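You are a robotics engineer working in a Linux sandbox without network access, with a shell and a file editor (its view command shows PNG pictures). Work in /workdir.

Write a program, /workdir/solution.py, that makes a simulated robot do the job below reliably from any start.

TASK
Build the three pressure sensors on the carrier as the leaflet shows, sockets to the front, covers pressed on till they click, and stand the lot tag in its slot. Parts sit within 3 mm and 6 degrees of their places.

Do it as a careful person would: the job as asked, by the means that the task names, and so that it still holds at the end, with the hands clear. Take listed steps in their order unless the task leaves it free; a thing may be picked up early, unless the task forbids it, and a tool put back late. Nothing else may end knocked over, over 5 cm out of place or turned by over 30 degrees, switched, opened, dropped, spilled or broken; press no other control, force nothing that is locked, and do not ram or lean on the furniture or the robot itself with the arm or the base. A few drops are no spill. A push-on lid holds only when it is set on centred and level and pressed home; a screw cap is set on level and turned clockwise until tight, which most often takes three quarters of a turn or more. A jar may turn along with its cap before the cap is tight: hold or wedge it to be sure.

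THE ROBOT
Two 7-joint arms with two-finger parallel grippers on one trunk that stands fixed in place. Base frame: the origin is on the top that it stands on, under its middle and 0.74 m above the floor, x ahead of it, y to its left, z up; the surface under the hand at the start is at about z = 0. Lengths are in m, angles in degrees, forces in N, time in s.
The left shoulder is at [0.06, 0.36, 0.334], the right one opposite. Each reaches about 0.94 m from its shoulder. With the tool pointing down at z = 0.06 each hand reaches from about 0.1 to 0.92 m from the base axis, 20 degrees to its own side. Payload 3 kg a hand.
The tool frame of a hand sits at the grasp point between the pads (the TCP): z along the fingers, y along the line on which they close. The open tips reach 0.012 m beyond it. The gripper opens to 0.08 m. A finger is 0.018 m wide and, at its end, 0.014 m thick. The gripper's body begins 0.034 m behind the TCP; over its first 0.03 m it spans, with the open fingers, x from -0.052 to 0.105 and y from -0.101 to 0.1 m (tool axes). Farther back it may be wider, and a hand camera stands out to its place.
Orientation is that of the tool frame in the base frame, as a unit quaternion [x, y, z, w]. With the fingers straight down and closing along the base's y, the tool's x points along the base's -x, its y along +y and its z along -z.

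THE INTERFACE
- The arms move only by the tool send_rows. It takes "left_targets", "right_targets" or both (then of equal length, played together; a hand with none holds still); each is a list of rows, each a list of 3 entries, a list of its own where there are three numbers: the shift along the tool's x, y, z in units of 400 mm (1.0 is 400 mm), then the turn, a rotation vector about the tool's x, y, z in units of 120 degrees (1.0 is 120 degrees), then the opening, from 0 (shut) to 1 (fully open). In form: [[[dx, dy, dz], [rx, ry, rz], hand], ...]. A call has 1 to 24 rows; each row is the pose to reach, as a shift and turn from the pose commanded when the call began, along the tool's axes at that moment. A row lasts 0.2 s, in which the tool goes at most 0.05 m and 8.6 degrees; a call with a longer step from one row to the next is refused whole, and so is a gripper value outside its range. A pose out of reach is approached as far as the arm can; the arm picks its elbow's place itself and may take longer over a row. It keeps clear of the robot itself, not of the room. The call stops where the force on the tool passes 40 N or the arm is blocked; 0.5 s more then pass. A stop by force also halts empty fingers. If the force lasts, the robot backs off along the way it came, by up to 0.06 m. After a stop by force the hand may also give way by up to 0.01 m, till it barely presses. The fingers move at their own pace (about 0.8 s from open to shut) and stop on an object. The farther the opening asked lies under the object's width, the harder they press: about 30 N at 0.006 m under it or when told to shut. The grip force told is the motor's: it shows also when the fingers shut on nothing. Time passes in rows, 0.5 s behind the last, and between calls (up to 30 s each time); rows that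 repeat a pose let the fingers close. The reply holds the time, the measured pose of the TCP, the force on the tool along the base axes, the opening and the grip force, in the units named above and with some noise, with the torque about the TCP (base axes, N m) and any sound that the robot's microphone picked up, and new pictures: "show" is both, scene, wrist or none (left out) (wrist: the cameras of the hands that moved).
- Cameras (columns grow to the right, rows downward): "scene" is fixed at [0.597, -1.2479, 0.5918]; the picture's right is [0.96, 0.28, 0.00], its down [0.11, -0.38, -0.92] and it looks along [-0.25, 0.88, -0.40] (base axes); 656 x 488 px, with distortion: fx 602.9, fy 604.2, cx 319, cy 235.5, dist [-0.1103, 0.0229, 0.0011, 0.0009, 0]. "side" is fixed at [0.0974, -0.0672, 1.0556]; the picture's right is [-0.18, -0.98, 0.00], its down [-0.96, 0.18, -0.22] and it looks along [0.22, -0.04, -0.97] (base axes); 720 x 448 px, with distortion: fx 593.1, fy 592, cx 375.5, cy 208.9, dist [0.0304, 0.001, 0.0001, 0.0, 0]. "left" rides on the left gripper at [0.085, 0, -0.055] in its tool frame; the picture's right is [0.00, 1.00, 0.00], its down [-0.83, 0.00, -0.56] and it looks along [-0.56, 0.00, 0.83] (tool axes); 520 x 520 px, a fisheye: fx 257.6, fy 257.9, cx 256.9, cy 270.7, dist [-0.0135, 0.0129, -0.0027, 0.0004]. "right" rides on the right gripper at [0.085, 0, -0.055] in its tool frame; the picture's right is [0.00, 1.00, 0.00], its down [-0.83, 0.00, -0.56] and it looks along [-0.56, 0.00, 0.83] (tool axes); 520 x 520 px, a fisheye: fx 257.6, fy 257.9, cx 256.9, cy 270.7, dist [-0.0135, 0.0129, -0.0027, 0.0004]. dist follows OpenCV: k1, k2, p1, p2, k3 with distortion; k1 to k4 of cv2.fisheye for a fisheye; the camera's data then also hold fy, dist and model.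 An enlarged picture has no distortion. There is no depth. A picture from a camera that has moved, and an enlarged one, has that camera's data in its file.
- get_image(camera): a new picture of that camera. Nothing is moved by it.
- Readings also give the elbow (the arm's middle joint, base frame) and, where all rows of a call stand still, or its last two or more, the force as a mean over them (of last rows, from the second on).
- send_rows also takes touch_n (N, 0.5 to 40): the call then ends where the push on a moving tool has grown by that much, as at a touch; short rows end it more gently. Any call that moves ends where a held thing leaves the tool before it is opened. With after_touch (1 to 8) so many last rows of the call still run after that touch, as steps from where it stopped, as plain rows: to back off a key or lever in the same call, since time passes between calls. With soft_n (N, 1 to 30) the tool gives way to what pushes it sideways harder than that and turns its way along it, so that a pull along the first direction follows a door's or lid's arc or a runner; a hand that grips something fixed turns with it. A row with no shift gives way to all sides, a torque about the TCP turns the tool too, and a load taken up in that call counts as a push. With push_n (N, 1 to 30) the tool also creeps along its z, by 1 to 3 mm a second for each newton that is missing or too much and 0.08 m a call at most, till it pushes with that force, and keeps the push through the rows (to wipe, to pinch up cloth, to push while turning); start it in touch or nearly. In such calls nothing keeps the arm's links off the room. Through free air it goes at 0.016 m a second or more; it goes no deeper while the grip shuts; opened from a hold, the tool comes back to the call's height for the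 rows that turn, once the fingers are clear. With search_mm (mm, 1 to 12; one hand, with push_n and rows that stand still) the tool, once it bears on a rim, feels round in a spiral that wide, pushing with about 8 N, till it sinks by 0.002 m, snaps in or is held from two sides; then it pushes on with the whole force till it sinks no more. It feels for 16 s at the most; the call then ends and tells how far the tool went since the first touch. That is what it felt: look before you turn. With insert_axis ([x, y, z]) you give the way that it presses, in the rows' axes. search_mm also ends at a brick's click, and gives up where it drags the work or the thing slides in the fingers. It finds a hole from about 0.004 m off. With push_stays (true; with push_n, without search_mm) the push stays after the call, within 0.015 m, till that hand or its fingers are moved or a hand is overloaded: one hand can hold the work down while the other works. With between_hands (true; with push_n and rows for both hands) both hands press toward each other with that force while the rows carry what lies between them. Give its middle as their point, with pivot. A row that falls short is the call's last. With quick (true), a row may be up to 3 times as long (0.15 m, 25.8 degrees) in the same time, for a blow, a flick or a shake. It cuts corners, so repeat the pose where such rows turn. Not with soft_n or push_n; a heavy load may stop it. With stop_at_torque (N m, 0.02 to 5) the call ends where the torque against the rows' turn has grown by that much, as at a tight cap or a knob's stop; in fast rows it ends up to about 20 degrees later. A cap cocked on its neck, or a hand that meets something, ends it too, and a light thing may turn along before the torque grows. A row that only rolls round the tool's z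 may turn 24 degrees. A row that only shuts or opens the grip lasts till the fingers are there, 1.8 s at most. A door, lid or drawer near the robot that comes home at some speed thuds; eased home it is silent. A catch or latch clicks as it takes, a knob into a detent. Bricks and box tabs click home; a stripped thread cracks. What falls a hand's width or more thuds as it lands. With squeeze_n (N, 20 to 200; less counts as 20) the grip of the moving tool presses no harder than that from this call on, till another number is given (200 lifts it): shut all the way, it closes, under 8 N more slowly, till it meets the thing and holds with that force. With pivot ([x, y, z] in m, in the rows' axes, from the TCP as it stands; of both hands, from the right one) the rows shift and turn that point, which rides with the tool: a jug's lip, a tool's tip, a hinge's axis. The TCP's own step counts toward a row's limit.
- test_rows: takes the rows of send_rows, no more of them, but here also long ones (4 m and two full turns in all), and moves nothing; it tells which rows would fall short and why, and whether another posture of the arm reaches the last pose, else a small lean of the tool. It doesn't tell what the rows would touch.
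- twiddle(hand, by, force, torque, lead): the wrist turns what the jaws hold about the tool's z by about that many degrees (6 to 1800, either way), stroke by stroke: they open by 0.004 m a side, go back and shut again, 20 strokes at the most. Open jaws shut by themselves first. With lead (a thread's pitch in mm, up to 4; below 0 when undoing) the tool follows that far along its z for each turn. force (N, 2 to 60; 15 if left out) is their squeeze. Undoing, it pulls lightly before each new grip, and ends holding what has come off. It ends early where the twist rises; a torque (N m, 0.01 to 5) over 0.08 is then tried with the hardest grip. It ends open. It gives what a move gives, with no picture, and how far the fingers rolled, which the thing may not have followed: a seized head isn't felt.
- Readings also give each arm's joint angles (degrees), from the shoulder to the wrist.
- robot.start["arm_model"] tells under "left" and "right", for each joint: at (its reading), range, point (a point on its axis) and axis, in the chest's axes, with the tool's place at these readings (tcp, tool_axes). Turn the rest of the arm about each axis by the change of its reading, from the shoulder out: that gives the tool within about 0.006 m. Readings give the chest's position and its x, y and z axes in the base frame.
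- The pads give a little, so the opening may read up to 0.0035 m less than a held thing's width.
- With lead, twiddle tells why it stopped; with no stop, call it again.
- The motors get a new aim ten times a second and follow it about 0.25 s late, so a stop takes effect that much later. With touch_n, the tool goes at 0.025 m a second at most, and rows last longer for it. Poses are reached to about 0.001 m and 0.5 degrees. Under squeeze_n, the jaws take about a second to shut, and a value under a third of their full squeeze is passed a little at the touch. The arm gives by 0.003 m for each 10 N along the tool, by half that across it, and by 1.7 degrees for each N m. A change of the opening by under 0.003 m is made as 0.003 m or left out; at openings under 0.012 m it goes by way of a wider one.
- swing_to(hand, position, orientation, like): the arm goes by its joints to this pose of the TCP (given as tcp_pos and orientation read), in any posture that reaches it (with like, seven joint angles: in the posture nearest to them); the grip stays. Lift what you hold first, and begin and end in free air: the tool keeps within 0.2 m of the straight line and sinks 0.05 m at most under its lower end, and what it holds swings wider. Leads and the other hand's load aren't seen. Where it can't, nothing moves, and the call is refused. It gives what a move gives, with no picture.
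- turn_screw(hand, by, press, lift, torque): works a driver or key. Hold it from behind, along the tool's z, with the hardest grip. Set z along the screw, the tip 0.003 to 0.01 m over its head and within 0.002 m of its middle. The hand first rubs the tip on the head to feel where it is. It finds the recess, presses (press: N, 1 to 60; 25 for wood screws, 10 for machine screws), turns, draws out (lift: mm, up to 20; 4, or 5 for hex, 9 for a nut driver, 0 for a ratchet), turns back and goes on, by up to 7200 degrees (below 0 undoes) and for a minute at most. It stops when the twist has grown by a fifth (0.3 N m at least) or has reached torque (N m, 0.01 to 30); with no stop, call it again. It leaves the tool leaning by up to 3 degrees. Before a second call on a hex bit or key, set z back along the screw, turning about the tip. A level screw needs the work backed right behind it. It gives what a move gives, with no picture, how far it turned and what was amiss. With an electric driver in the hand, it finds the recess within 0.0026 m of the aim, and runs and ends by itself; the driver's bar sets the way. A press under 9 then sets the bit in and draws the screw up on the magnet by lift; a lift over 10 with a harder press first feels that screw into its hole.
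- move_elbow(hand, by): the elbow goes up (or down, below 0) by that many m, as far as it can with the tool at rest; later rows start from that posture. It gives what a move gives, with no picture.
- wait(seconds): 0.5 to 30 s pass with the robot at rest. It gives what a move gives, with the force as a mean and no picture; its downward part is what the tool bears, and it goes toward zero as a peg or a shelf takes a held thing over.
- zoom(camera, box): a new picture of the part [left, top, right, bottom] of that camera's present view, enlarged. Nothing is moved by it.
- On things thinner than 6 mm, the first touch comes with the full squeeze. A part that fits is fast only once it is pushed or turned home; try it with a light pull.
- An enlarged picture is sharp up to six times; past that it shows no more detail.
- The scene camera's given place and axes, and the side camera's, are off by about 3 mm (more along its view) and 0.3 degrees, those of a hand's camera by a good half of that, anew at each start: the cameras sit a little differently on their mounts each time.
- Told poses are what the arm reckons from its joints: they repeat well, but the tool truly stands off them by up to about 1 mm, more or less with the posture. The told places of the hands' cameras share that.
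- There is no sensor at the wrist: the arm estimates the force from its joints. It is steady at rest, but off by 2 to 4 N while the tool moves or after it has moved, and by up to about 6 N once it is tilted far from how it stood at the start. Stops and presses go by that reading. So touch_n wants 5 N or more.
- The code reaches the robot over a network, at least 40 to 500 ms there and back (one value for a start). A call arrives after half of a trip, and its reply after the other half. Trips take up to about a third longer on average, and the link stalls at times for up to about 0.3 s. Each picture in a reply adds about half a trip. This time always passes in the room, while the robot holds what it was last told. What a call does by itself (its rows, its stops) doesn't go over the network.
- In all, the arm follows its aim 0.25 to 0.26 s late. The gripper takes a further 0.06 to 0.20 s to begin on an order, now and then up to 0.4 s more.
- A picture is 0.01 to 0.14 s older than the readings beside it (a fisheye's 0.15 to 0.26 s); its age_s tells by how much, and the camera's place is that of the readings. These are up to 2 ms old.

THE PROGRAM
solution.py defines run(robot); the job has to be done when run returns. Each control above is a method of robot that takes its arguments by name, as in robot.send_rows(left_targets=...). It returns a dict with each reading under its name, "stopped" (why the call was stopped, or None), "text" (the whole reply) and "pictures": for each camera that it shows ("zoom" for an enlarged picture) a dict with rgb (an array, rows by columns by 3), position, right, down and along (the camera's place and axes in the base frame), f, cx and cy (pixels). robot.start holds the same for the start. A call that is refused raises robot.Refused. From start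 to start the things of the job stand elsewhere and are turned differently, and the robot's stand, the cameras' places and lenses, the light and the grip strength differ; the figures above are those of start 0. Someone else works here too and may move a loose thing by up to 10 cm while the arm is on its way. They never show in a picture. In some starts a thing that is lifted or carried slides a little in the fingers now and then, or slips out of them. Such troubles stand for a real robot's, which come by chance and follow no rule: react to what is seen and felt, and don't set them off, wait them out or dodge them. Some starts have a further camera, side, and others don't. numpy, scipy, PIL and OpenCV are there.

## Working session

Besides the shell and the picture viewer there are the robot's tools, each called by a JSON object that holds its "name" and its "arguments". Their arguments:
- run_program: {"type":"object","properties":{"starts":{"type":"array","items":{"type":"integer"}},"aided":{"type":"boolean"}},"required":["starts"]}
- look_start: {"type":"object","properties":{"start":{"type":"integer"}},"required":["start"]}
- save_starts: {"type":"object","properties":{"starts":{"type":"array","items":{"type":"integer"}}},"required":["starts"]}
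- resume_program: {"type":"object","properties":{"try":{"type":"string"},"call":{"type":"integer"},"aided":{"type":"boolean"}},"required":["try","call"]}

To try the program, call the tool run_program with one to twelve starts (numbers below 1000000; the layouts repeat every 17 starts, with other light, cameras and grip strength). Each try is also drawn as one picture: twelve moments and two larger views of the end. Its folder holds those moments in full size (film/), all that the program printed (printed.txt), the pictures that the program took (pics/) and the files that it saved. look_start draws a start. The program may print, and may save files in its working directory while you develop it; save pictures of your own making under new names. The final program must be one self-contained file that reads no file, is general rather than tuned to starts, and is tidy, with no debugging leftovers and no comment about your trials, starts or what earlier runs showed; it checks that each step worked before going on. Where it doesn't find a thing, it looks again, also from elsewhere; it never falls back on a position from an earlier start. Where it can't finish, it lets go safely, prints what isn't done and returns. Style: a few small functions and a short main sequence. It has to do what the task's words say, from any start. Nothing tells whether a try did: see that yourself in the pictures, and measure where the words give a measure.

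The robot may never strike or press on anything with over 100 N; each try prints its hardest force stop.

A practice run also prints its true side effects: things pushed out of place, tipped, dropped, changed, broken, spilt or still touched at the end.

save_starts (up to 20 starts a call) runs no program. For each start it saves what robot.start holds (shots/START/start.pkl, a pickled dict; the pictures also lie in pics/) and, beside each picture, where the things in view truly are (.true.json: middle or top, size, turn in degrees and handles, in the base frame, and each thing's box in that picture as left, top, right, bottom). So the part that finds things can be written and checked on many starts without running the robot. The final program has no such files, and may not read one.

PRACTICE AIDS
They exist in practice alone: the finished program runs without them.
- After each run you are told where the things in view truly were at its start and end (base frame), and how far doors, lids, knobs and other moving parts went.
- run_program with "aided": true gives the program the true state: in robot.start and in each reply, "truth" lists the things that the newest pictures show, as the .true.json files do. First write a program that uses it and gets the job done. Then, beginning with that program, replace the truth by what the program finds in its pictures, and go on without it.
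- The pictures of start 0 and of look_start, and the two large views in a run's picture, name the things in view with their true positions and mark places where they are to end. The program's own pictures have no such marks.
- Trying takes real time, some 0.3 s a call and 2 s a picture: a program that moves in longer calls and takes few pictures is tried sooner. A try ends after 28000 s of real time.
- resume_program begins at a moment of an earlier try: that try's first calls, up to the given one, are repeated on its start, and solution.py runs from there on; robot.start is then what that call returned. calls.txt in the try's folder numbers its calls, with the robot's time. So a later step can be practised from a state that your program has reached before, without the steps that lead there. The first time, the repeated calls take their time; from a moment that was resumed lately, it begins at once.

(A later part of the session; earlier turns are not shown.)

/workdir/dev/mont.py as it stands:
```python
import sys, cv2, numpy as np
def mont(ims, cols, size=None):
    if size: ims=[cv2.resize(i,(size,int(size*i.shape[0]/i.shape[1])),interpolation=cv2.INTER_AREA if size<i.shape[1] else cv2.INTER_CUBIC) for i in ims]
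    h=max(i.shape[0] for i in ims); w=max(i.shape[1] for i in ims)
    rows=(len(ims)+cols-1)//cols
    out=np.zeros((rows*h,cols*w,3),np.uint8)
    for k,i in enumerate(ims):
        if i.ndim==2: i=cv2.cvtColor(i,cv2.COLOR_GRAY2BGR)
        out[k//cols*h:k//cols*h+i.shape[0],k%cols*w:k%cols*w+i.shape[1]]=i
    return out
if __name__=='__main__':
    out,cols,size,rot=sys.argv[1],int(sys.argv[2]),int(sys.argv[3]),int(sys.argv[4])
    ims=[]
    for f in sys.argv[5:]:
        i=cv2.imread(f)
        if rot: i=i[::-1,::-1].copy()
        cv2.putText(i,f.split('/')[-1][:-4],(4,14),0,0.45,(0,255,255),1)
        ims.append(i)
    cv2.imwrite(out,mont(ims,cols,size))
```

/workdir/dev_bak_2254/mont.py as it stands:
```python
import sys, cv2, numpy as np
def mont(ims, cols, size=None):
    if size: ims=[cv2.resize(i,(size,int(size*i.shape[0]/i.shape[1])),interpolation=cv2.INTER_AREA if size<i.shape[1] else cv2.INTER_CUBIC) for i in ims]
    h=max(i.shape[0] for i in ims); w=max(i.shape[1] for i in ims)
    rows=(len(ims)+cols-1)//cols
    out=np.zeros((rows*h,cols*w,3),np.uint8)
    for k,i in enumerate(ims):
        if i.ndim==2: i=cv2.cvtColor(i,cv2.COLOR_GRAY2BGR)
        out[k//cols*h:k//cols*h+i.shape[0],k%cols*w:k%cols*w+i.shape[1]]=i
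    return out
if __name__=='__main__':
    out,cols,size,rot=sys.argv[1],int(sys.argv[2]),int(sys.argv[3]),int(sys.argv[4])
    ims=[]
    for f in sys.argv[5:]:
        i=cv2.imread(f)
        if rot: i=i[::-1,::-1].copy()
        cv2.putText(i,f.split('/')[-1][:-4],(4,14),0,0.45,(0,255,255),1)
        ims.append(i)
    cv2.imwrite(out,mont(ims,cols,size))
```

View /workdir/v/a.png

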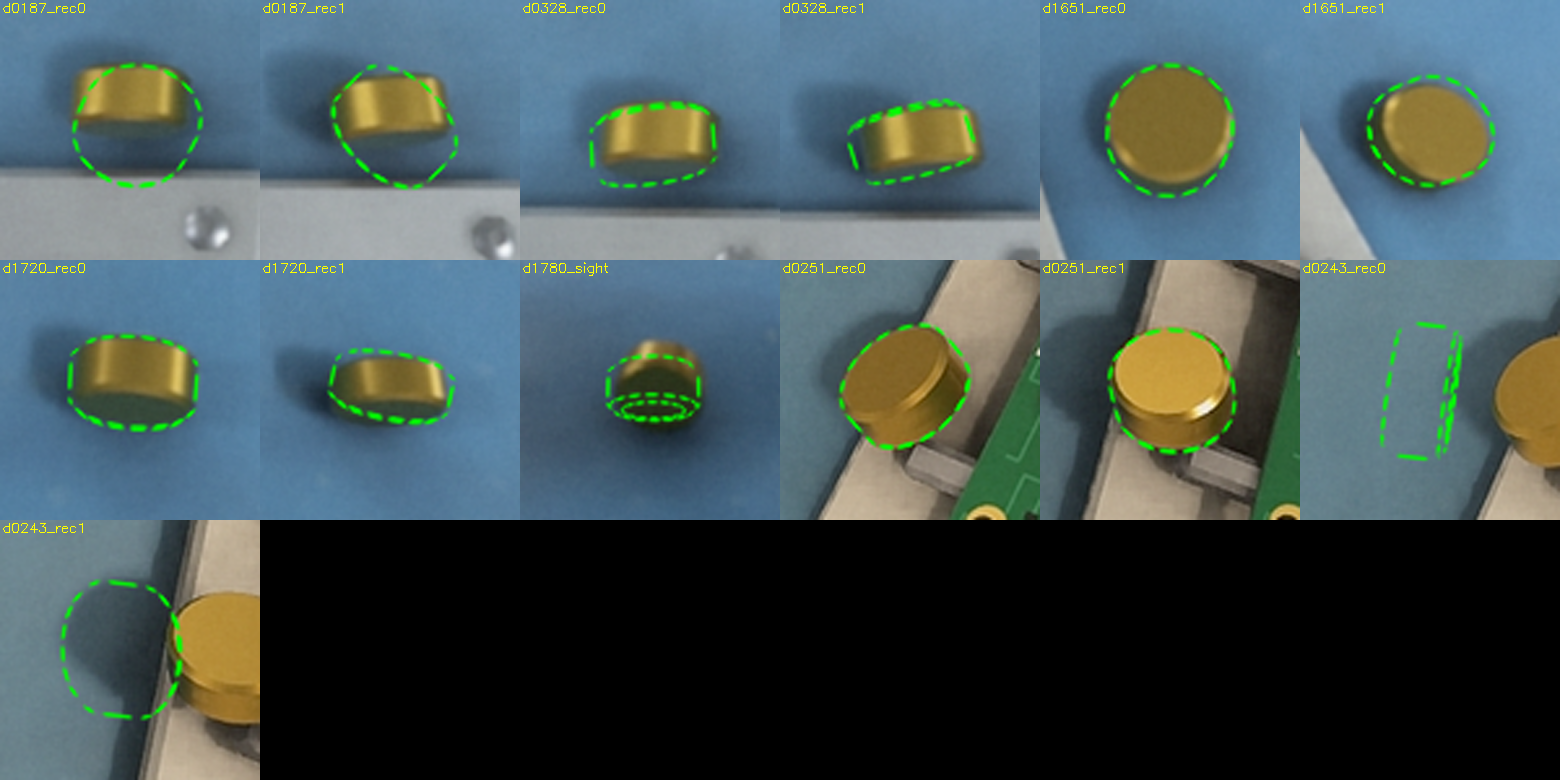

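```bash
cd /workdir; L=runs/037_start11/log.txt; sed -n '/ c2080 /,/ c2260 /p' $L | grep -v "test \|M 0.0\|M -0.0" | cut -c1-175 | head -26; echo; sed -n '/ c2491 /,$p' $L | grep -v "test \|M 0.0\|M -0.0" | cut -c1-175 | tail -36
```

```text
3177s c2080     FELL yellow board [ 367. -194.   72.]
3177s c2080   ! put_in it is not between the fingers
3196s c2095  recog yellow board [ 388. -232.    6.] [ 390.7 -231.1    0.     7.     0.     0. ] tilt 0 M 0.45 | est-true [-0.3 -0.1 -0.1] yaw 7.0 tilt 0
3217s c2103  recog yellow board [ 367. -194.    9.] [ 390.3 -231.     0.5    7.     0.2    0.9] tilt 1 M 0.51 | est-true [-0.6 -0.1  0.3] yaw 7.0 tilt 0
3217s c2104  grip yellow board right OTHER land 2 tool [ 395 -231   20    7    1   20] w 14 34.0
3234s c2107  sight yellow board [ 391.  -231.9    0.4    6.7    0.2    0.9] 0.66 | est-true [ 0.  -1.   0.3] yaw 7.0 tilt 0
3241s c2111  took yellow board w 13.0 [  2.5   0.  -19.8   0.3 -20.1  -0.3]
3250s c2117  lower  0.4 [0.2 0.5 0.5 0.1 0.1 0.1] tool [ 445 -220   20    0    0   20] tilt 0 F [-1.8  0.8  1.5] True
3252s c2120  grip yellow board right OTHER land 0 tool [ 440 -219   13    0    0    0] w 38 58.5
3255s c2123  sight yellow board [ 441.1 -220.7   -0.     0.2    0.    -0.1] 0.63 | est-true [ 1.1 -1.7 -0.2] yaw 1.0 tilt 0
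3262s c2127   ! take it is not between the fingers
3262s c2127  took yellow board w 13.0 None
3275s c2142  recog yellow board [ 436. -216.    6.] [ 438.  -214.9    0.    -3.6    0.     0. ] tilt 0 M 0.31 | est-true [-0.   0.1 -0.1] yaw -3.0 tilt 0
3323s c2166  recog yellow board [ 388. -432.    6.] [ 396.8 -425.8   37.1  124.9  -32.8 -119. ] tilt 114 M 0.11 | est-true [ -47.1 -212.7   27.3] yaw -3.0 tilt 0
3338s c2174  recog yellow board [ 387. -420.   27.] [ 391.8 -415.1   40.7 -163.4  -66.5 -177.8] tilt 113 M 0.17 | est-true [ -52.1 -202.1   31. ] yaw -3.0 tilt 0
3338s c2175  grip yellow board right direct tool [ 438 -215   17   86    0    0] w 14 34
3351s c2178  sight yellow board [ 438.5 -216.3   -0.    -3.9    0.     0. ] 0.67 | est-true [ 0.5 -1.3 -0.2] yaw -3.0 tilt 0
3351s c2179  grip yellow board right OTHER land 0 tool [ 439 -216   13   -4    0    0] w 38 58.5
3357s c2182  sight yellow board [ 438.9 -215.8   -0.1   -3.6    0.     0. ] 0.64 | est-true [ 0.9 -0.8 -0.3] yaw -3.0 tilt 0
3364s c2186  took yellow board w 37.8 [ -0.   -0.  -12.6  -0.2  -0.1  -0.1]
3373s c2192  lower  -0.1 [ 0.1  0.2 -0.1 -0.1 -0.1  0.1] tool [ 440 -220   13    0    0    0] tilt 0 F [-1.4  0.2  1.3] True
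3375s c2195  grip yellow board right OTHER land 0 tool [ 432 -220   13    0    0    0] w 38 58.5
3378s c2198  sight yellow board [ 440.2 -220.3    0.    -0.2   -0.2    0. ] 0.6 | est-true [ 1.1 -1.3 -0.1] yaw 0.0 tilt 0
3384s c2202     send_rows STOP stopped in row 2 (right hand): the held thing left the tool; the commanded pose is now the measured one
3384s c2202   ! take it is not between the fingers
3384s c2202  took yellow board w 0.0 None

3880s c2541  recog lot tag [ 392. -296.   26.] [ 380.6 -293.9    1.5  -30.7   87.5  -19.4] tilt 88 M 0.17 | est-true [0.2 0.  0.3] yaw 170.0 tilt 90
3903s c2558  grip lot tag right OTHER land 8 tool [ 417 -301   15  169    1  -15] w 50 70.0
3916s c2562  sight lot tag [ 380.  -295.1    1.6  -14.5   88.3   -3.3] 0.94 | est-true [-0.4 -1.2  0.3] yaw 170.0 tilt 90
3924s c2566  took lot tag w 48.7 [ 31.7  -0.  -22.5 179.5  72.3  -0.5]
3934s c2580     send_rows STOP stopped in row 6 (right hand): the held thing left the tool; the commanded pose is now the measured one
3934s c2580   ! lower it is not between the fingers
3950s c2595  recog lot tag [408. -68.  26.] [418.8 -88.4   2.  131.7  88.8  29.7] tilt 89 M 0.31 | est-true [-0.5 -0.9  0.4] yaw 102.0 tilt 90
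3998s c2628  grip lot tag right OTHER land 9 tool [411 -52  15 -78  -1 -15] w 50 70.0
4008s c2631  sight lot tag [420.8 -89.3   1.6 111.9  88.    9.9] 0.92 | est-true [ 1.4 -1.8  0.3] yaw 102.0 tilt 90
4015s c2635  took lot tag w 48.7 [  32.2    0.   -22.  -179.3   74.     0.6]
4029s c2647  lower  -1.2 [-0.4 -0.2 -1.2 -0.2 -0.2  0.3] tool [440 -28  36  90   0  71] tilt 3 F [-3.4 -0.3  9.1] False
4032s c2650  grip lot tag right OTHER land 0 tool [440 -40  36   0   3   0] w 3 23.0
4038s c2653   ! sight it is not where it was seen
4038s c2653  sight lot tag [439.7 -38.4   0.1 -90.    2.8   0.2] 0.0 | est-true [ 0.7 20.5 19.1] yaw -90.0 tilt 90
4038s c2653  took lot tag w 22.6 None
4053s c2668  recog lot tag [428. -60.  26.] [ 439.8  -40.4    1.6 -176.4   88.5  -85.7] tilt 90 M 0.15 | est-true [ 0.5 -1.4 -0.4] yaw -90.0 tilt 90
4068s c2676  recog lot tag [440. -39.  29.] [ 439.6  -40.     2.2 -179.1   88.2  -89.2] tilt 90 M 0.28 | est-true [ 0.7 -1.   0.2] yaw -90.0 tilt 90
4094s c2693  grip lot tag right OTHER land 90 tool [440 -61  14   0   0   0] w 42 62.0
4103s c2696  sight lot tag [ 440.9  -40.9    2.1 -174.9   88.3  -84.5] 0.96 | est-true [ 1.8 -1.9  0.1] yaw -90.0 tilt 90
4110s c2700  took lot tag w 40.6 [  -0.3   21.   -12.  -168.5   88.   -78.5]
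4121s c2706  lower  0.7 [-0.6 -1.   0.1 -0.4 -0.  -0.3] tool [420 -59  14 -90   0  -2] tilt 90 F [-3.5 -0.3 -0.1] True
4138s c2721  recog lot tag [408. -60.  26.] [ 440.3  -59.6    2.  -144.3  -89.1  144.6] tilt 91 M 0.15 | est-true [ 0.3 -0.7 -0.3] yaw 181.0 tilt 90
4224s c2784   ! search it is nowhere to be seen
4241s c2798  recog lot tag [408. -60.  26.] [ 440.3  -59.9    2.  -144.   -89.2  144.2] tilt 91 M 0.11 | est-true [ 0.3 -1.  -0.3] yaw 181.0 tilt 90
4323s c2861   ! search it is nowhere to be seen
4340s c2875  recog lot tag [408. -60.  26.] [440.5 -59.6   1.5 -13.9 -88.6  13.8] tilt 89 M 0.24 | est-true [ 0.5 -0.5  0. ] yaw 181.0 tilt 90
4366s c2892  grip lot tag right OTHER land 10 tool [394 -60  13   0   0  -5] w 50 70.0
4375s c2895  sight lot tag [441.8 -60.2   0.9   0.4 -87.1  -0.1] 0.91 | est-true [ 1.8 -1.3 -0. ] yaw 181.0 tilt 90
4382s c2899  took lot tag w 48.7 [ 45.8   0.  -15.7   1.1 -83.5  -0.9]
4393s c2905  lower  -0.1 [ 0.3  0.8 -0.1 -0.4  0.   0.3] tool [329 101  48   0   0  80] tilt 4 F [-2.8  3.3  9. ] False
4396s c2908  grip lot tag right direct tool [319 101  41   0   0  22] w 50 70
4401s c2911   ! sight it is not where it was seen
4401s c2911  sight lot tag [321.6 100.9   0.3  -0.3  -3.5   0.5] 0.35 | est-true [21.3 -0.3 19.2] yaw 180.0 tilt 90
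4401s c2911  took lot tag w 69.8 None
4401s c2911   ! GAVE UP the lot tag could not be put in
4410s c2918 cpu 1458 wall 4077
```

```bash
cd /workdir; grep -h -B3 -A1 "! sight" runs/037_start7/log.txt runs/037_start10/log.txt | grep -v "test " | cut -c1-170 | head -24; grep -h " host" runs/037_*/log.txt | awk '{print $NF}' | sort -n | head -12 | tr '\n' ' '; grep -B2 -A2 "c2331 " runs/037_start11/log.txt | cut -c1-160; rm -f v/a.png; python3 dev/mont.py v/a.png 3 520 0 runs/037_start11/d2331_host.png runs/037_start10/d0205_sight.png runs/037_start7/d0097_sight.png
```

```text
131s c78  took black housing w 56.1 None
146s c93  recog black housing [200. 532.  19.] [202.1 531.5  -0.    5.7  -0.   -0. ] tilt 0 M 1.72 | est-true [-0.9 -1.2 -0. ] yaw 6.0 tilt 0
146s c94  grip black housing left direct tool [223 534  25   6   0  35] w 48 68
163s c97   ! sight it is not where it was seen
163s c97  sight black housing [202.1 531.5  -0.    5.7  -0.   -0. ] 0.01 | est-true [-34.9 -66.2  -0. ] yaw 3.0 tilt 0
--
1389s c896  took lot tag w 48.6 [ 31.5  -0.  -22.    0.2 -72.5  -0.6]
1401s c902  lower  -0.8 [ 0.3 -0.1 -0.8 -0.1  0.1 -0.1] tool [ 391 -120   37    0    0   70] tilt 2 F [4.5 1.1 1.3] True
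1403s c905  grip lot tag right direct tool [ 380 -120   38  180    0    2] w 50 70
1412s c909   ! sight it is not where it was seen
1412s c909  sight lot tag [ 381.3 -120.2    0.2   -0.    -2.4   -0.5] 0.45 | est-true [20.4 -0.1 19.2] yaw 180.0 tilt 90
--
325s c193  took black housing w 67.7 [ 23.    0.  -20.7  89.8   0.2  22.1]
336s c199  lower  0.4 [ 0.8 -0.1  0.5  0.1  0.  -0.2] tool [421 229  16 -90   0 -17] tilt 5 F [-2.2 -0.4  0.3] True
338s c202  grip black housing left direct tool [421 199  25   0   5   0] w 48 68
343s c205   ! sight it is not where it was seen
343s c205  sight black housing [420.7 201.1   2.   -0.2   0.2   4.9] 0.38 | est-true [0.8 3.  2. ] yaw 180.0 tilt 180
--
455s c269  grip black housing left OTHER land 0 tool [463 534  28 -15  -6   0] w 66 80.0
467s c272   ! sight it is not where it was seen
467s c272  sight black housing [439.8 537.7   3.7  75.    6.3   0.2] 0.45 | est-true [ 0.4 -1.6  4.4] yaw 76.0 tilt 0
0.0 0.42 0.54 0.57 0.58 0.61 0.62 0.64 0.65 0.66 0.66 0.68 3582s c2323  sight white cover [302.7 348.6  -0.   -4.8   0.   -0. ] 0.88 | est-true [-1.3 -1.4 -0. ] yaw -5.0 tilt 0
3588s c2327  took white cover w 53.9 [ -3.2   0.  -22.   -0.  -35.   -0.3]
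3593s c2331  load [ -3.1  -1.1 -21.5  -0.2 -35.1  -0.3] 0.79 w 53.9 | est-true [-0.4 -1.2  0.4] yaw -1.0 tilt 0
3593s c2331   ! sight_host the white housing is not where it was
3593s c2331  host [285.3 -15.6   7.9  -0.2   0.3   0.1] 0.0
3603s c2338  lower  -1.0 [-0.3 -0.4 -0.8  0.1  0.7  0.1] tool [434 -19  20   0   0  31] tilt 5 F [0.7 2.3 6.7] False
3612s c2346  host [ 284.5 -105.4   -0.     0.3    0.1    0.1] 0.57
```

View /workdir/v/a.png

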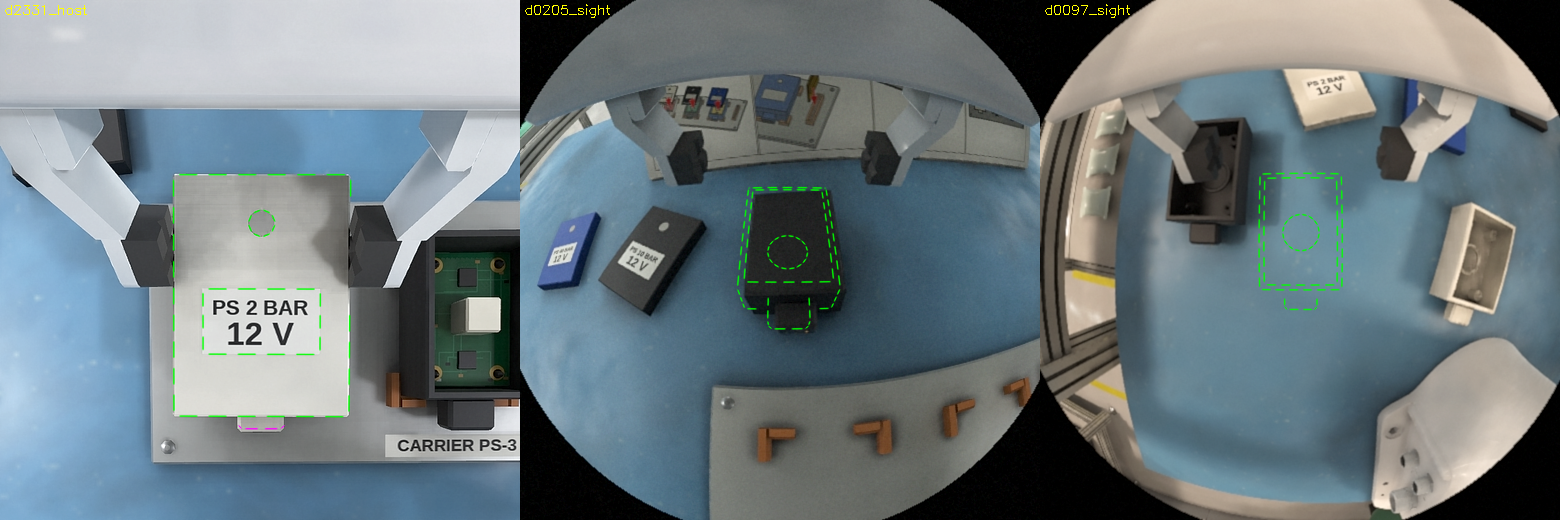

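```bash
cd /workdir; wc -l dev/p*.py; cat dev/p1_shapes.py
```

```text
  200 dev/p1_shapes.py
  165 dev/p2_vision.py
  139 dev/p3_hand.py
  362 dev/p4_job.py
  428 dev/p5_plan.py
 1294 total
"""Builds the three pressure sensors on the carrier and stands the lot tag in its slot.

Lengths are in mm, angles in degrees, poses are 4 x 4 matrices. A thing's frame lies in the middle
of its foot, with x to the back, y to the left and z up. Things are found by laying their outlines
over the pictures of the hand cameras.
"""
from contextlib import suppress
from dataclasses import dataclass
from functools import cached_property
from itertools import product

import cv2
import numpy as np
from numpy.lib.stride_tricks import sliding_window_view
from numpy.linalg import inv, norm
from scipy.spatial import ConvexHull
from scipy.spatial.transform import Rotation

# ---------------------------------------------------------------- geometry

UP = np.array([0, 0, 1.0])


def pose(x=0, y=0, z=0, yaw=0, pitch=0, roll=0):
    T = np.eye(4)
    T[:3, :3] = Rotation.from_euler("ZYX", [yaw, pitch, roll], degrees=True).as_matrix()
    T[:3, 3] = x, y, z
    return T


def turned(vector):
    T = np.eye(4)
    T[:3, :3] = Rotation.from_rotvec(vector, degrees=True).as_matrix()
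    return T


def about(point, vector):
    return pose(*point) @ turned(vector) @ pose(*-point)


def unit(vector):
    return vector / norm(vector)


def rotation(a, b):
    """The rotation vector that takes the direction a to b."""
    axis = np.cross(a, b)
    return axis / (norm(axis) + 1e-9) * np.degrees(np.arctan2(norm(axis), a @ b))


def tilt(T):
    return np.degrees(np.arccos(T[2, 2].clip(-1, 1)))


def carry(T, points):
    return points @ T[:3, :3].T + T[:3, 3]


def turn_between(A, B):
    """The rotation vector from A to B, in A's axes."""
    return Rotation.from_matrix(A[:3, :3].T @ B[:3, :3]).as_rotvec(degrees=True)


def is_near(A, B, distance, angle):
    return norm(A[:3, 3] - B[:3, 3]) < distance and norm(turn_between(A, B)) < angle


def grid(reach, step):
    ticks = np.arange(-reach, reach + step / 2, step)
    return np.array([(x, y, 0) for x, y in product(ticks, ticks)])


def oblong(x0, x1, y0, y1, z):
    return np.array([(x0, y0, z), (x1, y0, z), (x1, y1, z), (x0, y1, z)], float)


def circle(radius, z, x=0, y=0, n=16):
    a = np.arange(n) * 2 * np.pi / n
    radius *= 1 + (np.pi / n) ** 2 / 3
    return np.stack([x + radius * np.cos(a), y + radius * np.sin(a), z + 0 * a], 1)


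def block(x0, x1, y0, y1, z0, z1, chamfer=0.0):
    return np.vstack([oblong(x0 + i, x1 - i, y0 + j, y1 - j, z)
                      for i, j, k in chamfer * (1 - np.eye(3)) for z in (z0 + k, z1 - k)])


def stack(x0, x1, y0, y1, *levels):
    """The corners of an oblong body, given as (inset, height) of its levels."""
    return np.vstack([oblong(x0 + i, x1 - i, y0 + i, y1 - i, z) for i, z in levels])


def pieces(a, b, length):
    ends = np.linspace(a, b, 2 + int(norm(b - a) / length))
    return list(zip(ends, ends[1:]))


def creases(body, piece):
    """The pieces of a convex body's edges, each with the planes of the two faces that meet there."""
    hull = ConvexHull(body)
    for (i, k), j in np.ndenumerate(hull.neighbors):
        a, b = body[np.delete(hull.simplices[i], k)]
        if i < j and norm(b - a) > 1.7 and not np.allclose(*hull.equations[[i, j]], atol=1e-3):
            yield from ((ends, hull.equations[[i, j]]) for ends in pieces(a, b, piece))


class Shape:
    """Convex bodies, with closed lines marked on them. Walls stand for a body that is hollow."""

    def __init__(self, bodies, marks=(), walls=None, piece=9.3):
        lines = [line for body in bodies for line in creases(body, piece)]
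        lines += [(ends, [(0, 0, 0, 1), (0, 0, 0, -1)])
                  for mark in marks for a, b in zip(mark, np.roll(mark, 1, 0)) for ends in pieces(a, b, piece)]
        self.edges, self.faces = map(np.array, zip(*lines))
        self.solids = [np.unique(ConvexHull(b).equations.round(5), axis=0) for b in walls or bodies]
        self.corners = np.vstack(bodies)
        self.points = np.vstack([self.edges.reshape(-1, 3), *(walls or []), *(b.mean(0) for b in walls or bodies)])
        self.boxes = [((b.min(0) + b.max(0)) / 2, np.ptp(b, axis=0)) for b in bodies + (walls or [])]
        self.middle, self.size = self.boxes[0]
        self.skin = self.middle + 0.85 * (np.mean([ends for ends, _ in creases(bodies[0], piece)], 1) - self.middle)

    def hides(self, T, points, eye):
        points, eye = carry(inv(T), points), carry(inv(T), eye)
        hidden = np.zeros(len(points), bool)
        for planes in self.solids:
            a, b = (p @ planes[:, :3].T + planes[:, 3] + 0.15 for p in (points, eye))
            crossing = a / (a - b + 1e-9)
            enter = np.where(a > 0, np.where(b > 0, 2, crossing), 0).max(1)
            hidden |= enter < np.where((a <= 0) & (b > 0), crossing, 1).min(1)
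        return hidden

    def outline(self, T, eye, others=()):
        """The pieces of its silhouette and of its marks that neither it nor the others hide."""
        facing = self.faces @ np.append(carry(inv(T), eye), 1) > 0
        edges = carry(T, self.edges[facing[:, 0] != facing[:, 1]])
        for shape, place in [(self, T), *others]:
            near_ends = 0.6 * edges + 0.4 * edges.mean(1, keepdims=True)
            edges = edges[~shape.hides(place, near_ends.reshape(-1, 3), eye).reshape(-1, 2).any(1)]
        return edges

    def lowest(self, T):
        return carry(T, self.corners)[:, 2].min()

    def gaps(self, points):
        """How near each point, given in its frame, comes to it; below 0 inside."""
        return np.min([(points @ planes[:, :3].T + planes[:, 3]).max(1) for planes in self.solids], 0)

    def pinches(self, turns):
        """Where it can be pinched: the middle, the axis, the width, and the points at which both sides are solid."""
        for (middle, size), axis, turn in product(self.boxes, np.eye(3), turns):
            ticks = [np.linspace(-s / 2, s / 2, 3 + int(s)) if s else [0] for s in size * (1 - axis)]
            points = carry(pose(*middle, turn), np.array(list(product(*ticks))))
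            width, axis = size @ axis, carry(pose(yaw=turn), axis)
            points = points[np.maximum(*(self.gaps(points + side * width * axis) for side in (0.5, -0.5))) < 0.3]
            if len(points) and width < 76:
                yield middle, axis, width, points


def meet(a, A, b, B, margin):
    """Whether two shapes come nearer than the margin."""
    p, q = carry(A, a.corners), carry(B, b.corners)
    return (np.maximum(p.min(0) - q.max(0), q.min(0) - p.max(0)).max() < margin
            and min(a.gaps(carry(inv(A) @ B, b.points)).min(), b.gaps(carry(inv(B) @ A, a.points)).min()) < margin)


def mirrored(body):
    return [body * (i, j, 1) for i, j in product((1, -1), (1, -1))]


def fence(x, y, thickness, z0, z1):
    """Four walls round a hollow."""
    return mirrored(block(-x, x, y - thickness, y, z0, z1))[:2] + mirrored(block(x - thickness, x, -y, y, z0, z1))[::2]


PLATE, NESTS, SLOT = 8, (90, 0, -90), -149
BRACKET = [np.vstack([block(23.5, 39.5, 24.5, 29.5, PLATE, 12.8), oblong(23.5, 39.5, 26, 29.5, 15)]),
           np.vstack([block(34.5, 39.5, 13.5, 24.5, PLATE, 12.8), oblong(36, 39.5, 13.5, 24.5, 15)])]
CARRIER = Shape([stack(-67, 60, -170, 144, (0, 0), (0, PLATE - 1), (1, PLATE))]
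                + [wall + (0, SLOT, 0) for wall in fence(29, 6, 2.8, PLATE, 18)]
                + [b + (0, y, 0) for leg in BRACKET for b in mirrored(leg) for y in NESTS], piece=17)
HOLDER = Shape([block(-110, 110, -115, 115, 0, 6), block(2, 8, -104, 104, 6, 13), block(38, 44, -104, 104, 6, 13)]
               + [wall + (90, 0, 0) for wall in fence(6, 29, 2.8, 6, 16)], [oblong(-110, -96, -35, 35, 6)], piece=17)
SOCKET = block(-48, -32, -10, 10, 8, 19.6, 1.5)
POST = np.vstack([circle(radius, z, 23.65, 13.75, n=6) for radius, z in ((3.7, 3), (3.7, 13), (0.7, 17))])
HOUSING = Shape([stack(-34, 34, -24, 24, (1, 0), (0, 1), (0, 27), (1, 28)), SOCKET],
                [oblong(-31, 31, -21, 21, 28), circle(11.8, 7)],
                [SOCKET, block(-33, 33, -23, 23, 0, 3), block(-34, -31, -23, 23, 1, 27)]
                + fence(33, 23, 2, 0, 28) + mirrored(POST))
COVER = Shape([stack(-37.3, 37.3, -27.3, 27.3, (0, 0), (0, 9), (1, 10))],
              [oblong(-18, 2, -18, 18, 10), circle(4, 10, x=22, n=8), oblong(-34.6, 34.6, -24.6, 24.6, 0)],
              [stack(-37.3, 37.3, -27.3, 27.3, (0, 5.6), (0, 9), (1, 10))] + fence(37.3, 27.3, 2.7, 0, 9))
BOARD = Shape([block(-29.25, 29.25, -19.25, 19.25, 0, 1.6), block(-7, 7, -7, 7, 0.6, 13.7, 1)],
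              mirrored(circle(3.3, 1.6, 23.65, 13.75, n=8)) + mirrored(oblong(14, 22, -4, 4, 2.3))[::2])
CELL = Shape([np.vstack([circle(8, 0), circle(9, 1), circle(9, 7.5), circle(8, 8.5)])], [circle(6.2, 8.6), circle(8.65, 7.85)])
TAG = Shape([block(-1.5, 1.5, -25, 25, 0, 42, 0.6)])
LEAFLET = Shape([np.vstack([block(0, 193, -210, 210, 0, 3), oblong(132, 138, -210, 210, 265)])], piece=20)
FINGER = Shape([block(-9, 9, 0, 14, -9, 12), np.vstack([oblong(-9, 9, 5, 14, -9), block(-10.5, 10.5, 12, 26, -37, -26)])])
PALM = Shape([np.vstack([oblong(-22, 22, -100, 100, -35), block(-32, 32, -102, 102, -100, -55)]),
              block(-50, 50, -50, 50, -300, -100)], piece=15)
CAMERAS = Shape([block(65, 105, -20, 20, -78, -40), block(-52.5, -30, -21, 21, -82, -45.5)], piece=6)
```

```bash
cd /workdir; cat dev/p2_vision.py
```

```text
# ---------------------------------------------------------------- vision

TABLE_BLUE = np.array([72, 113, 150])
CELL_SIZE = 4
TABLE_GRID = grid(660, CELL_SIZE).reshape(331, 331, 3) + (360, 0, 0)
PAINTS = {  # ranges of hue, saturation and value, in the light in which the table is TABLE_BLUE
    "white": ((-60, 300), (0, 0.2), (115, 999)), "black": ((-60, 300), (0, 0.45), (0, 115)),
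    "blue": ((216, 250), (0.55, 1), (0, 999)), "red": ((-30, 14), (0.3, 1), (0, 999)),
    "green": ((85, 175), (0.2, 1), (0, 999)), "yellow": ((34, 65), (0.4, 1), (0, 999)),
    "brass": ((25, 65), (0.2, 1), (0, 999)), "orange": ((12, 33), (0.45, 1), (0, 999)),
    "table": ((195, 216), (0.25, 0.8), (60, 999))}


class View:
    """One picture of a hand camera, with the (shape, pose) pairs that stand in its way."""

    def __init__(self, picture, offset, screens):
        self.camera, self.screens = picture, screens
        self.eye = 1000 * picture["position"] + offset
        self.axes = np.array([picture[k] for k in ("right", "down", "along")])
        self.rgb = cv2.GaussianBlur(picture["rgb"].astype(np.float32), (0, 0), 0.7)

    def project(self, points):
        c, p = self.camera, (points - self.eye) @ self.axes.T
        scale = 1 / np.maximum(p[..., 2], 1e-3)
        if c.get("model") == "fisheye":
            side = np.hypot(p[..., 0], p[..., 1]) + 1e-9
            angle = np.arctan2(side, p[..., 2])
            scale = np.where(angle < 1.08, angle * np.polyval([*c["dist"][::-1], 1], angle ** 2), 9) / side
        return p[..., :2] * scale[..., None] * (c["f"], c.get("fy", c["f"])) + (c["cx"], c["cy"])

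    def shows(self, points):
        uv = self.project(points)
        return ((uv > 3) & (uv < np.array(self.rgb.shape[1::-1]) - 4)).all(-1)

    def colours(self, points):
        uv = self.project(points).astype(np.float32).reshape(len(points), -1, 2)
        return cv2.remap(self.rgb, uv, None, cv2.INTER_LINEAR, borderMode=cv2.BORDER_REPLICATE).reshape(points.shape)

    def contrast(self, points, side):
        """From 0 to 1: how much the picture differs on the two sides of the points."""
        a, b = self.colours(points + side), self.colours(points - side)
        change = norm(a - b, axis=-1) / ((a + b).mean(-1) / 2 + 25)
        return change / (change + 0.4)

    @cached_property
    def gains(self):
        near = TABLE_GRID[norm(TABLE_GRID[..., :2] - self.eye[:2], axis=2) < 250]
        colours = self.colours(near[self.shows(near)])
        blueness = (colours[:, 2] - colours[:, 0]) / (colours.sum(1) + 30)
        low, high = np.percentile(blueness, [60, 90])
        return TABLE_BLUE / np.median(colours[(blueness >= low) & (blueness <= high)], 0)

    def match_light(self, other, points):
        self.gains = other.gains * other.colours(points).mean(0) / self.colours(points).mean(0)

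    def painted(self, points, paint, shade=1):
        rgb = (self.colours(points) * self.gains / shade).astype(np.float32).reshape(len(points), -1, 3)
        hsv = cv2.cvtColor(rgb, cv2.COLOR_RGB2HSV).reshape(points.shape)
        hsv[..., 0] = (hsv[..., 0] + 60) % 360 - 60
        low, high = np.array(PAINTS[paint]).T
        return ((hsv >= low) & (hsv <= high)).all(-1) & self.shows(points)

    def pixel(self, point):
        return norm(point - self.eye) / self.camera["f"]

    def outline(self, shape, T, others=()):
        """The pieces of outline in sight, and for each the direction across it and the line of sight."""
        edges = shape.outline(T, self.eye, [*self.screens, *others])
        edges = edges[self.shows(edges).all(1)]
        across = np.cross(edges[:, 0] - self.eye, edges[:, 1] - self.eye)
        return edges, across / norm(across, axis=1, keepdims=True)

    def nearest_edges(self, edges, across, reach):
        """How far across each piece an edge of the picture lies, and how strong that is."""
        step = max(0.7 * self.pixel(edges.mean((0, 1))), reach / 8)
        ticks = np.arange(-int(2 * reach / step) - 3, int(2 * reach / step) + 4) * step
        along = np.linspace(edges[:, 0], edges[:, 1], 9, axis=1)[:, 1:-1]
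        profile = self.colours(along[:, :, None] + ticks[:, None] * across[:, None, None]).mean(1)
        slope = norm(profile[:, 2:] - profile[:, :-2], axis=2)
        before, here, after = slope[:, :-2], slope[:, 1:-1], slope[:, 2:]
        strength = here * (here >= np.maximum(before, after)) / (profile[:, 2:-2].mean(2) + 25)
        best = np.arange(len(edges)), (strength * np.exp(-(ticks[2:-2] / reach) ** 2 / 2)).argmax(1)
        fine = (before - after)[best] / np.minimum((before - 2 * here + after)[best], -1e-6) / 2
        return ticks[2:-2][best[1]] + step * fine.clip(-0.5, 0.5), strength[best]


def patches(mask, size):
    """The middles of the patches of about this size in a mask of the table, the clearest first."""
    mask = cv2.morphologyEx(np.float32(mask), cv2.MORPH_CLOSE, np.ones([int(0.25 * size / CELL_SIZE) * 2 + 1] * 2))
    inner, outer = (cv2.GaussianBlur(mask, (0, 0), share * size / CELL_SIZE) for share in (0.35, 0.7))
    score = inner - outer
    peaks = (score == cv2.dilate(score, np.ones((7, 7)))) & (score > 0.03)
    return TABLE_GRID[peaks][np.argsort(-score[peaks])]


def fit(views, shape, T, slack, others=(), reach=2.5, axes=np.eye(3)):
    """The pose near T that lays the outline on the pictures' edges, and the share of it that then lies on one.

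    slack is how far it may shift along and turn about the axes.
    """
    finest, moved = max(0.45, *(1.2 * view.pixel(carry(T, shape.middle)) for view in views)), np.zeros(6)
    for reach in np.geomspace(max(reach, finest), finest, 5).tolist() + [finest]:
        seen = [view.outline(shape, T, others) for view in views]
        seen = [(*outline, *view.nearest_edges(*outline, reach)) for view, outline in zip(views, seen) if len(outline[0]) > 5]
        if not seen:
            return T, 0.0
        edges, across, off, strength = map(np.concatenate, zip(*seen))
        middle = carry(T, shape.middle)
        J = np.hstack([across @ axes, np.radians(np.cross(edges.mean(1) - middle, across)) @ axes])
        prior, step = np.diag(1 / np.square(slack)), np.zeros(6)
        for spread in (1, 0.6, 0.4, 0.4):
            weight = strength / (strength + 0.15) / ((off - J @ step) ** 2 + (spread * reach) ** 2)
            step = np.linalg.solve(J.T * weight @ J + prior, J.T * weight @ off - prior @ moved)
        T = pose(*axes @ step[:3]) @ about(middle, axes @ step[3:]) @ T
        moved += step
    return T, np.mean(np.exp(-((off - J @ step) / finest * 1.5) ** 2) * np.minimum(1, strength / 0.1))


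def best(findings):
    return max(findings, key=lambda finding: finding[1], default=(np.eye(4), 0.0))


def shifted(view, shape, T, shifts, step):
    """The pose at that shift at which the outline lies on most contrast, and how much that is."""
    edges, across = view.outline(shape, T)
    if len(edges) < 6:
        return T, 0.0
    score = view.contrast(edges.mean(1) + shifts[:, None], across * max(0.7 * step, view.pixel(T[:3, 3]))).mean(1)
    return pose(*shifts[score.argmax()]) @ T, score.max()


def hunt(view, shape, poses, shifts, step, slack, others=(), axes=np.eye(3)):
    """Tries each of the poses at each of the shifts, and fits the best few."""
    trials = ranked(shifted(view, shape, T, shifts, step) for T in poses)
    return best(fit([view], shape, T, slack, others, 1.2 * step, axes) for T, _ in trials[:4])


def ranked(findings):
    return sorted(findings, key=lambda finding: -finding[1])


def guesses(view, shape, spot, painted, reach=36, attitudes=200):
    """Poses of any attitude near the spot in which the shape would look like the picture, the likeliest first."""
    step, spins = 2 if shape is CELL else 3, np.arange(0, 360, 10)
    frame, distance = pose(*spot) @ turned(rotation(UP, view.eye - spot)), norm(view.eye - spot)
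    n, m = int(52 / step), int(reach / step)
    plane = carry(frame, grid((n + m) * step, step)).reshape(2 * (n + m) + 1, -1, 3)
    weight = 0.5 + 0.5 * cv2.dilate(painted(plane).astype(np.float32), np.ones((3, 3)))
    maps = [view.contrast(plane, frame[:3, :3] @ side) * weight - 0.25 for side in circle(0.7 * step, 0, n=24)]
    windows = sliding_window_view(np.float32(maps), (2 * m + 1, 2 * m + 1), (1, 2))
    trials = []
    for k in np.arange(0.5, attitudes):
        T = pose(pitch=np.degrees(np.arccos(1 - 2 * k / attitudes))) @ pose(yaw=137.5 * k) @ pose(*-shape.middle)
        edges = shape.outline(T, distance * UP)
        ends = edges @ (1, 1j, 0) / (1 - edges[..., 2] / distance) * np.exp(1j * np.radians(spins))[:, None, None]
        middles, along = ends.mean(2) / step + n + n * 1j, ends[..., 1] - ends[..., 0]
        index = np.rint([np.angle(along * 1j) * 12 / np.pi, middles.real, middles.imag]).astype(int)
        score = np.einsum("seij,e->sij", windows[tuple(index)], np.float32(abs(along[0])))
        s, i, j = np.unravel_index(score.argmax(), score.shape)
        shift = about(view.eye, rotation(spot - view.eye, plane[n + i, n + j] - view.eye))
        trials.append((shift @ frame @ pose(yaw=spins[s]) @ T, score.max()))
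    return [T for T, _ in ranked(trials)]
```

```bash
cd /workdir; cat dev/p3_hand.py
```

```text
# ---------------------------------------------------------------- hands

DOWN = pose(pitch=180)
BASES = {"left": np.array([60, 360]), "right": np.array([60, -360])}
LANE = 395  # with its wrist at this x, a hand can turn and travel sideways, clear of its own arm and of the leaflet
ROOMY, CRAMPED = 330, 268  # how far from its foot an arm likes to have its wrist, and how far it must
HIGH = 330  # above everything on the table


class Trouble(Exception):
    """A step that did not work."""


def between(A, B, step):
    """Poses on the straight way from A to B, a row apart."""
    shift, turn = B[:3, 3] - A[:3, 3], turn_between(A, B)
    count = 1 + int(max(norm(shift) / step, norm(turn) / 7))
    return [pose(*shift * share) @ A @ turned(turn * share) for share in np.arange(1, count + 1) / count]


def raised(T, by):
    return pose(z=by) @ T


def wrist(T):
    return carry(T, np.array([0, 0, -210]))[:2]


def route(A, B):
    """The corners of the way from A to B."""
    if is_near(A, B, 40, 25):
        return [B]
    return [pose(LANE - max(wrist(T)[0], T[0, 3] - 45)) @ T for T in (A, B)] + [B]


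def hand_shapes(T, width):
    return [(PALM, T), (FINGER, T @ pose(y=width / 2)), (FINGER, T @ pose(y=-width / 2, yaw=180))]


class Hand:
    def __init__(self, robot, side):
        self.robot, self.side, self.outward = robot, side, np.sign(BASES[side][1])
        self.part = self.load = self.span = None  # what it holds, its pose in the tool's frame, its width there
        self.clicked = self.parked = False
        self.read(robot.start)
        self.opening, self.camera_error = min(80, self.width), np.zeros(3)

    def read(self, reply):
        self.pose = pose(*1000 * np.array(reply[self.side + "_tcp_pos"]))
        self.pose[:3, :3] = Rotation.from_quat(reply[self.side + "_orientation"]).as_matrix()
        self.width = 1000 * reply[self.side + "_gripper_width"]
        self.force = np.array(reply[self.side + "_wrist_force"])
        self.twisted = abs(reply[self.side + "_joint angles"][2]) > 30
        self.stopped, self.parked = reply["stopped"], False
        self.clicked |= "snap" in reply["text"]
        if self.part:
            self.part.pose = self.pose @ self.load
            if "left the tool" in reply["text"] or not max(0.4, self.span - 4.5) < self.width < self.span + 3:
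                self.part = None
                raise Trouble("it is not between the fingers")

    def rows(self, poses):
        return {self.side + "_targets": [[(carry(inv(self.pose), T[:3, 3]) / 400).tolist(),
                                          (turn_between(self.pose, T) / 120).tolist(), self.opening / 80] for T in poses]}

    def reaches(self, poses, spare):
        """Whether it can go from pose to pose, with this much to spare towards the arm's foot."""
        inward = [spare * unit(BASES[self.side] - T[:2, 3]) for T in poses]
        rows = self.rows([pose(*shift) @ T for shift, T in zip(inward, poses)])
        try:
            return "every row is in reach" in self.robot.test_rows(**rows)["text"]
        except self.robot.Refused:
            return False

    def room(self, T):
        return norm(wrist(T) - BASES[self.side])

    def move(self, *goals, step=35, **options):
        """Goes straight from pose to pose, and tells whether it got there."""
        path = [T for A, B in zip((self.pose, *goals), goals) for T in between(A, B, step)]
        for first in range(0, len(path), 24):
            poses = path[first:first + 24]
            self.read(self.robot.send_rows(**self.rows(poses), **options))
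            if self.stopped or not is_near(self.pose, poses[-1], 8, 1.5):
                return False
        return True

    def travel(self, goal):
        if not self.move(*route(self.pose, goal)):
            raise Trouble(self.stopped or f"the {self.side} hand fell short")

    def feel_to(self, *goals, step=5):
        return self.move(*goals, step=step, touch_n=8)

    def feel_round(self):
        """Feels in a spiral for the hole that what it holds has just missed."""
        self.read(self.robot.send_rows(**self.rows([self.pose] * 3), push_n=10, search_mm=4,
                                       insert_axis=(-self.pose[2, :3]).tolist()))

    def rise_to(self, height):
        if self.pose[2, 3] < height:
            self.move(raised(self.pose, height - self.pose[2, 3]))

    def swing(self, goal):
        """Goes to the goal from high above, where the arm takes a posture with its elbow up."""
        top, (x, y) = raised(goal, HIGH - goal[2, 3]), wrist(goal) - BASES[self.side]
        heading = -self.outward * np.degrees(np.arctan2(y, x))
        start = pose(max(0, LANE - wrist(self.pose)[0]), 0, max(0, HIGH - self.pose[2, 3])) @ self.pose
        if self.move(start) or self.pose[2, 3] > HIGH - 15:
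            with suppress(self.robot.Refused):
                self.read(self.robot.swing_to(hand=self.side, position=(top[:3, 3] / 1000).tolist(),
                                              orientation=Rotation.from_matrix(top[:3, :3]).as_quat().tolist(),
                                              like=[heading, -30, 0, 150, 0, 70, heading]))
        if not is_near(self.pose, top, 20, 5):
            self.travel(top)
        self.move(goal)

    def set_fingers(self, opening):
        self.opening = min(80, opening)
        self.read(self.robot.send_rows(**self.rows([self.pose])))

    def view(self, picture):
        return View(picture, self.pose[:3, :3] @ self.camera_error, hand_shapes(self.pose, self.width))

    def look(self):
        self.read(self.robot.wait(seconds=0.5))
        return self.view(self.robot.get_image(camera=self.side)["pictures"][self.side])

    def look_at(self, point, radius=65):
        """An enlarged view of what lies round the point."""
        wide = self.look()
        half = min(200, radius / wide.pixel(point))
        middle = wide.project(point).clip(half, len(wide.rgb) - half)
        box = np.hstack([middle - half, middle + half]).astype(int).tolist()
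        view = self.view(self.robot.zoom(camera=self.side, box=box)["pictures"]["zoom"])
        view.match_light(wide, point + grid(30, 3))
        return view
```

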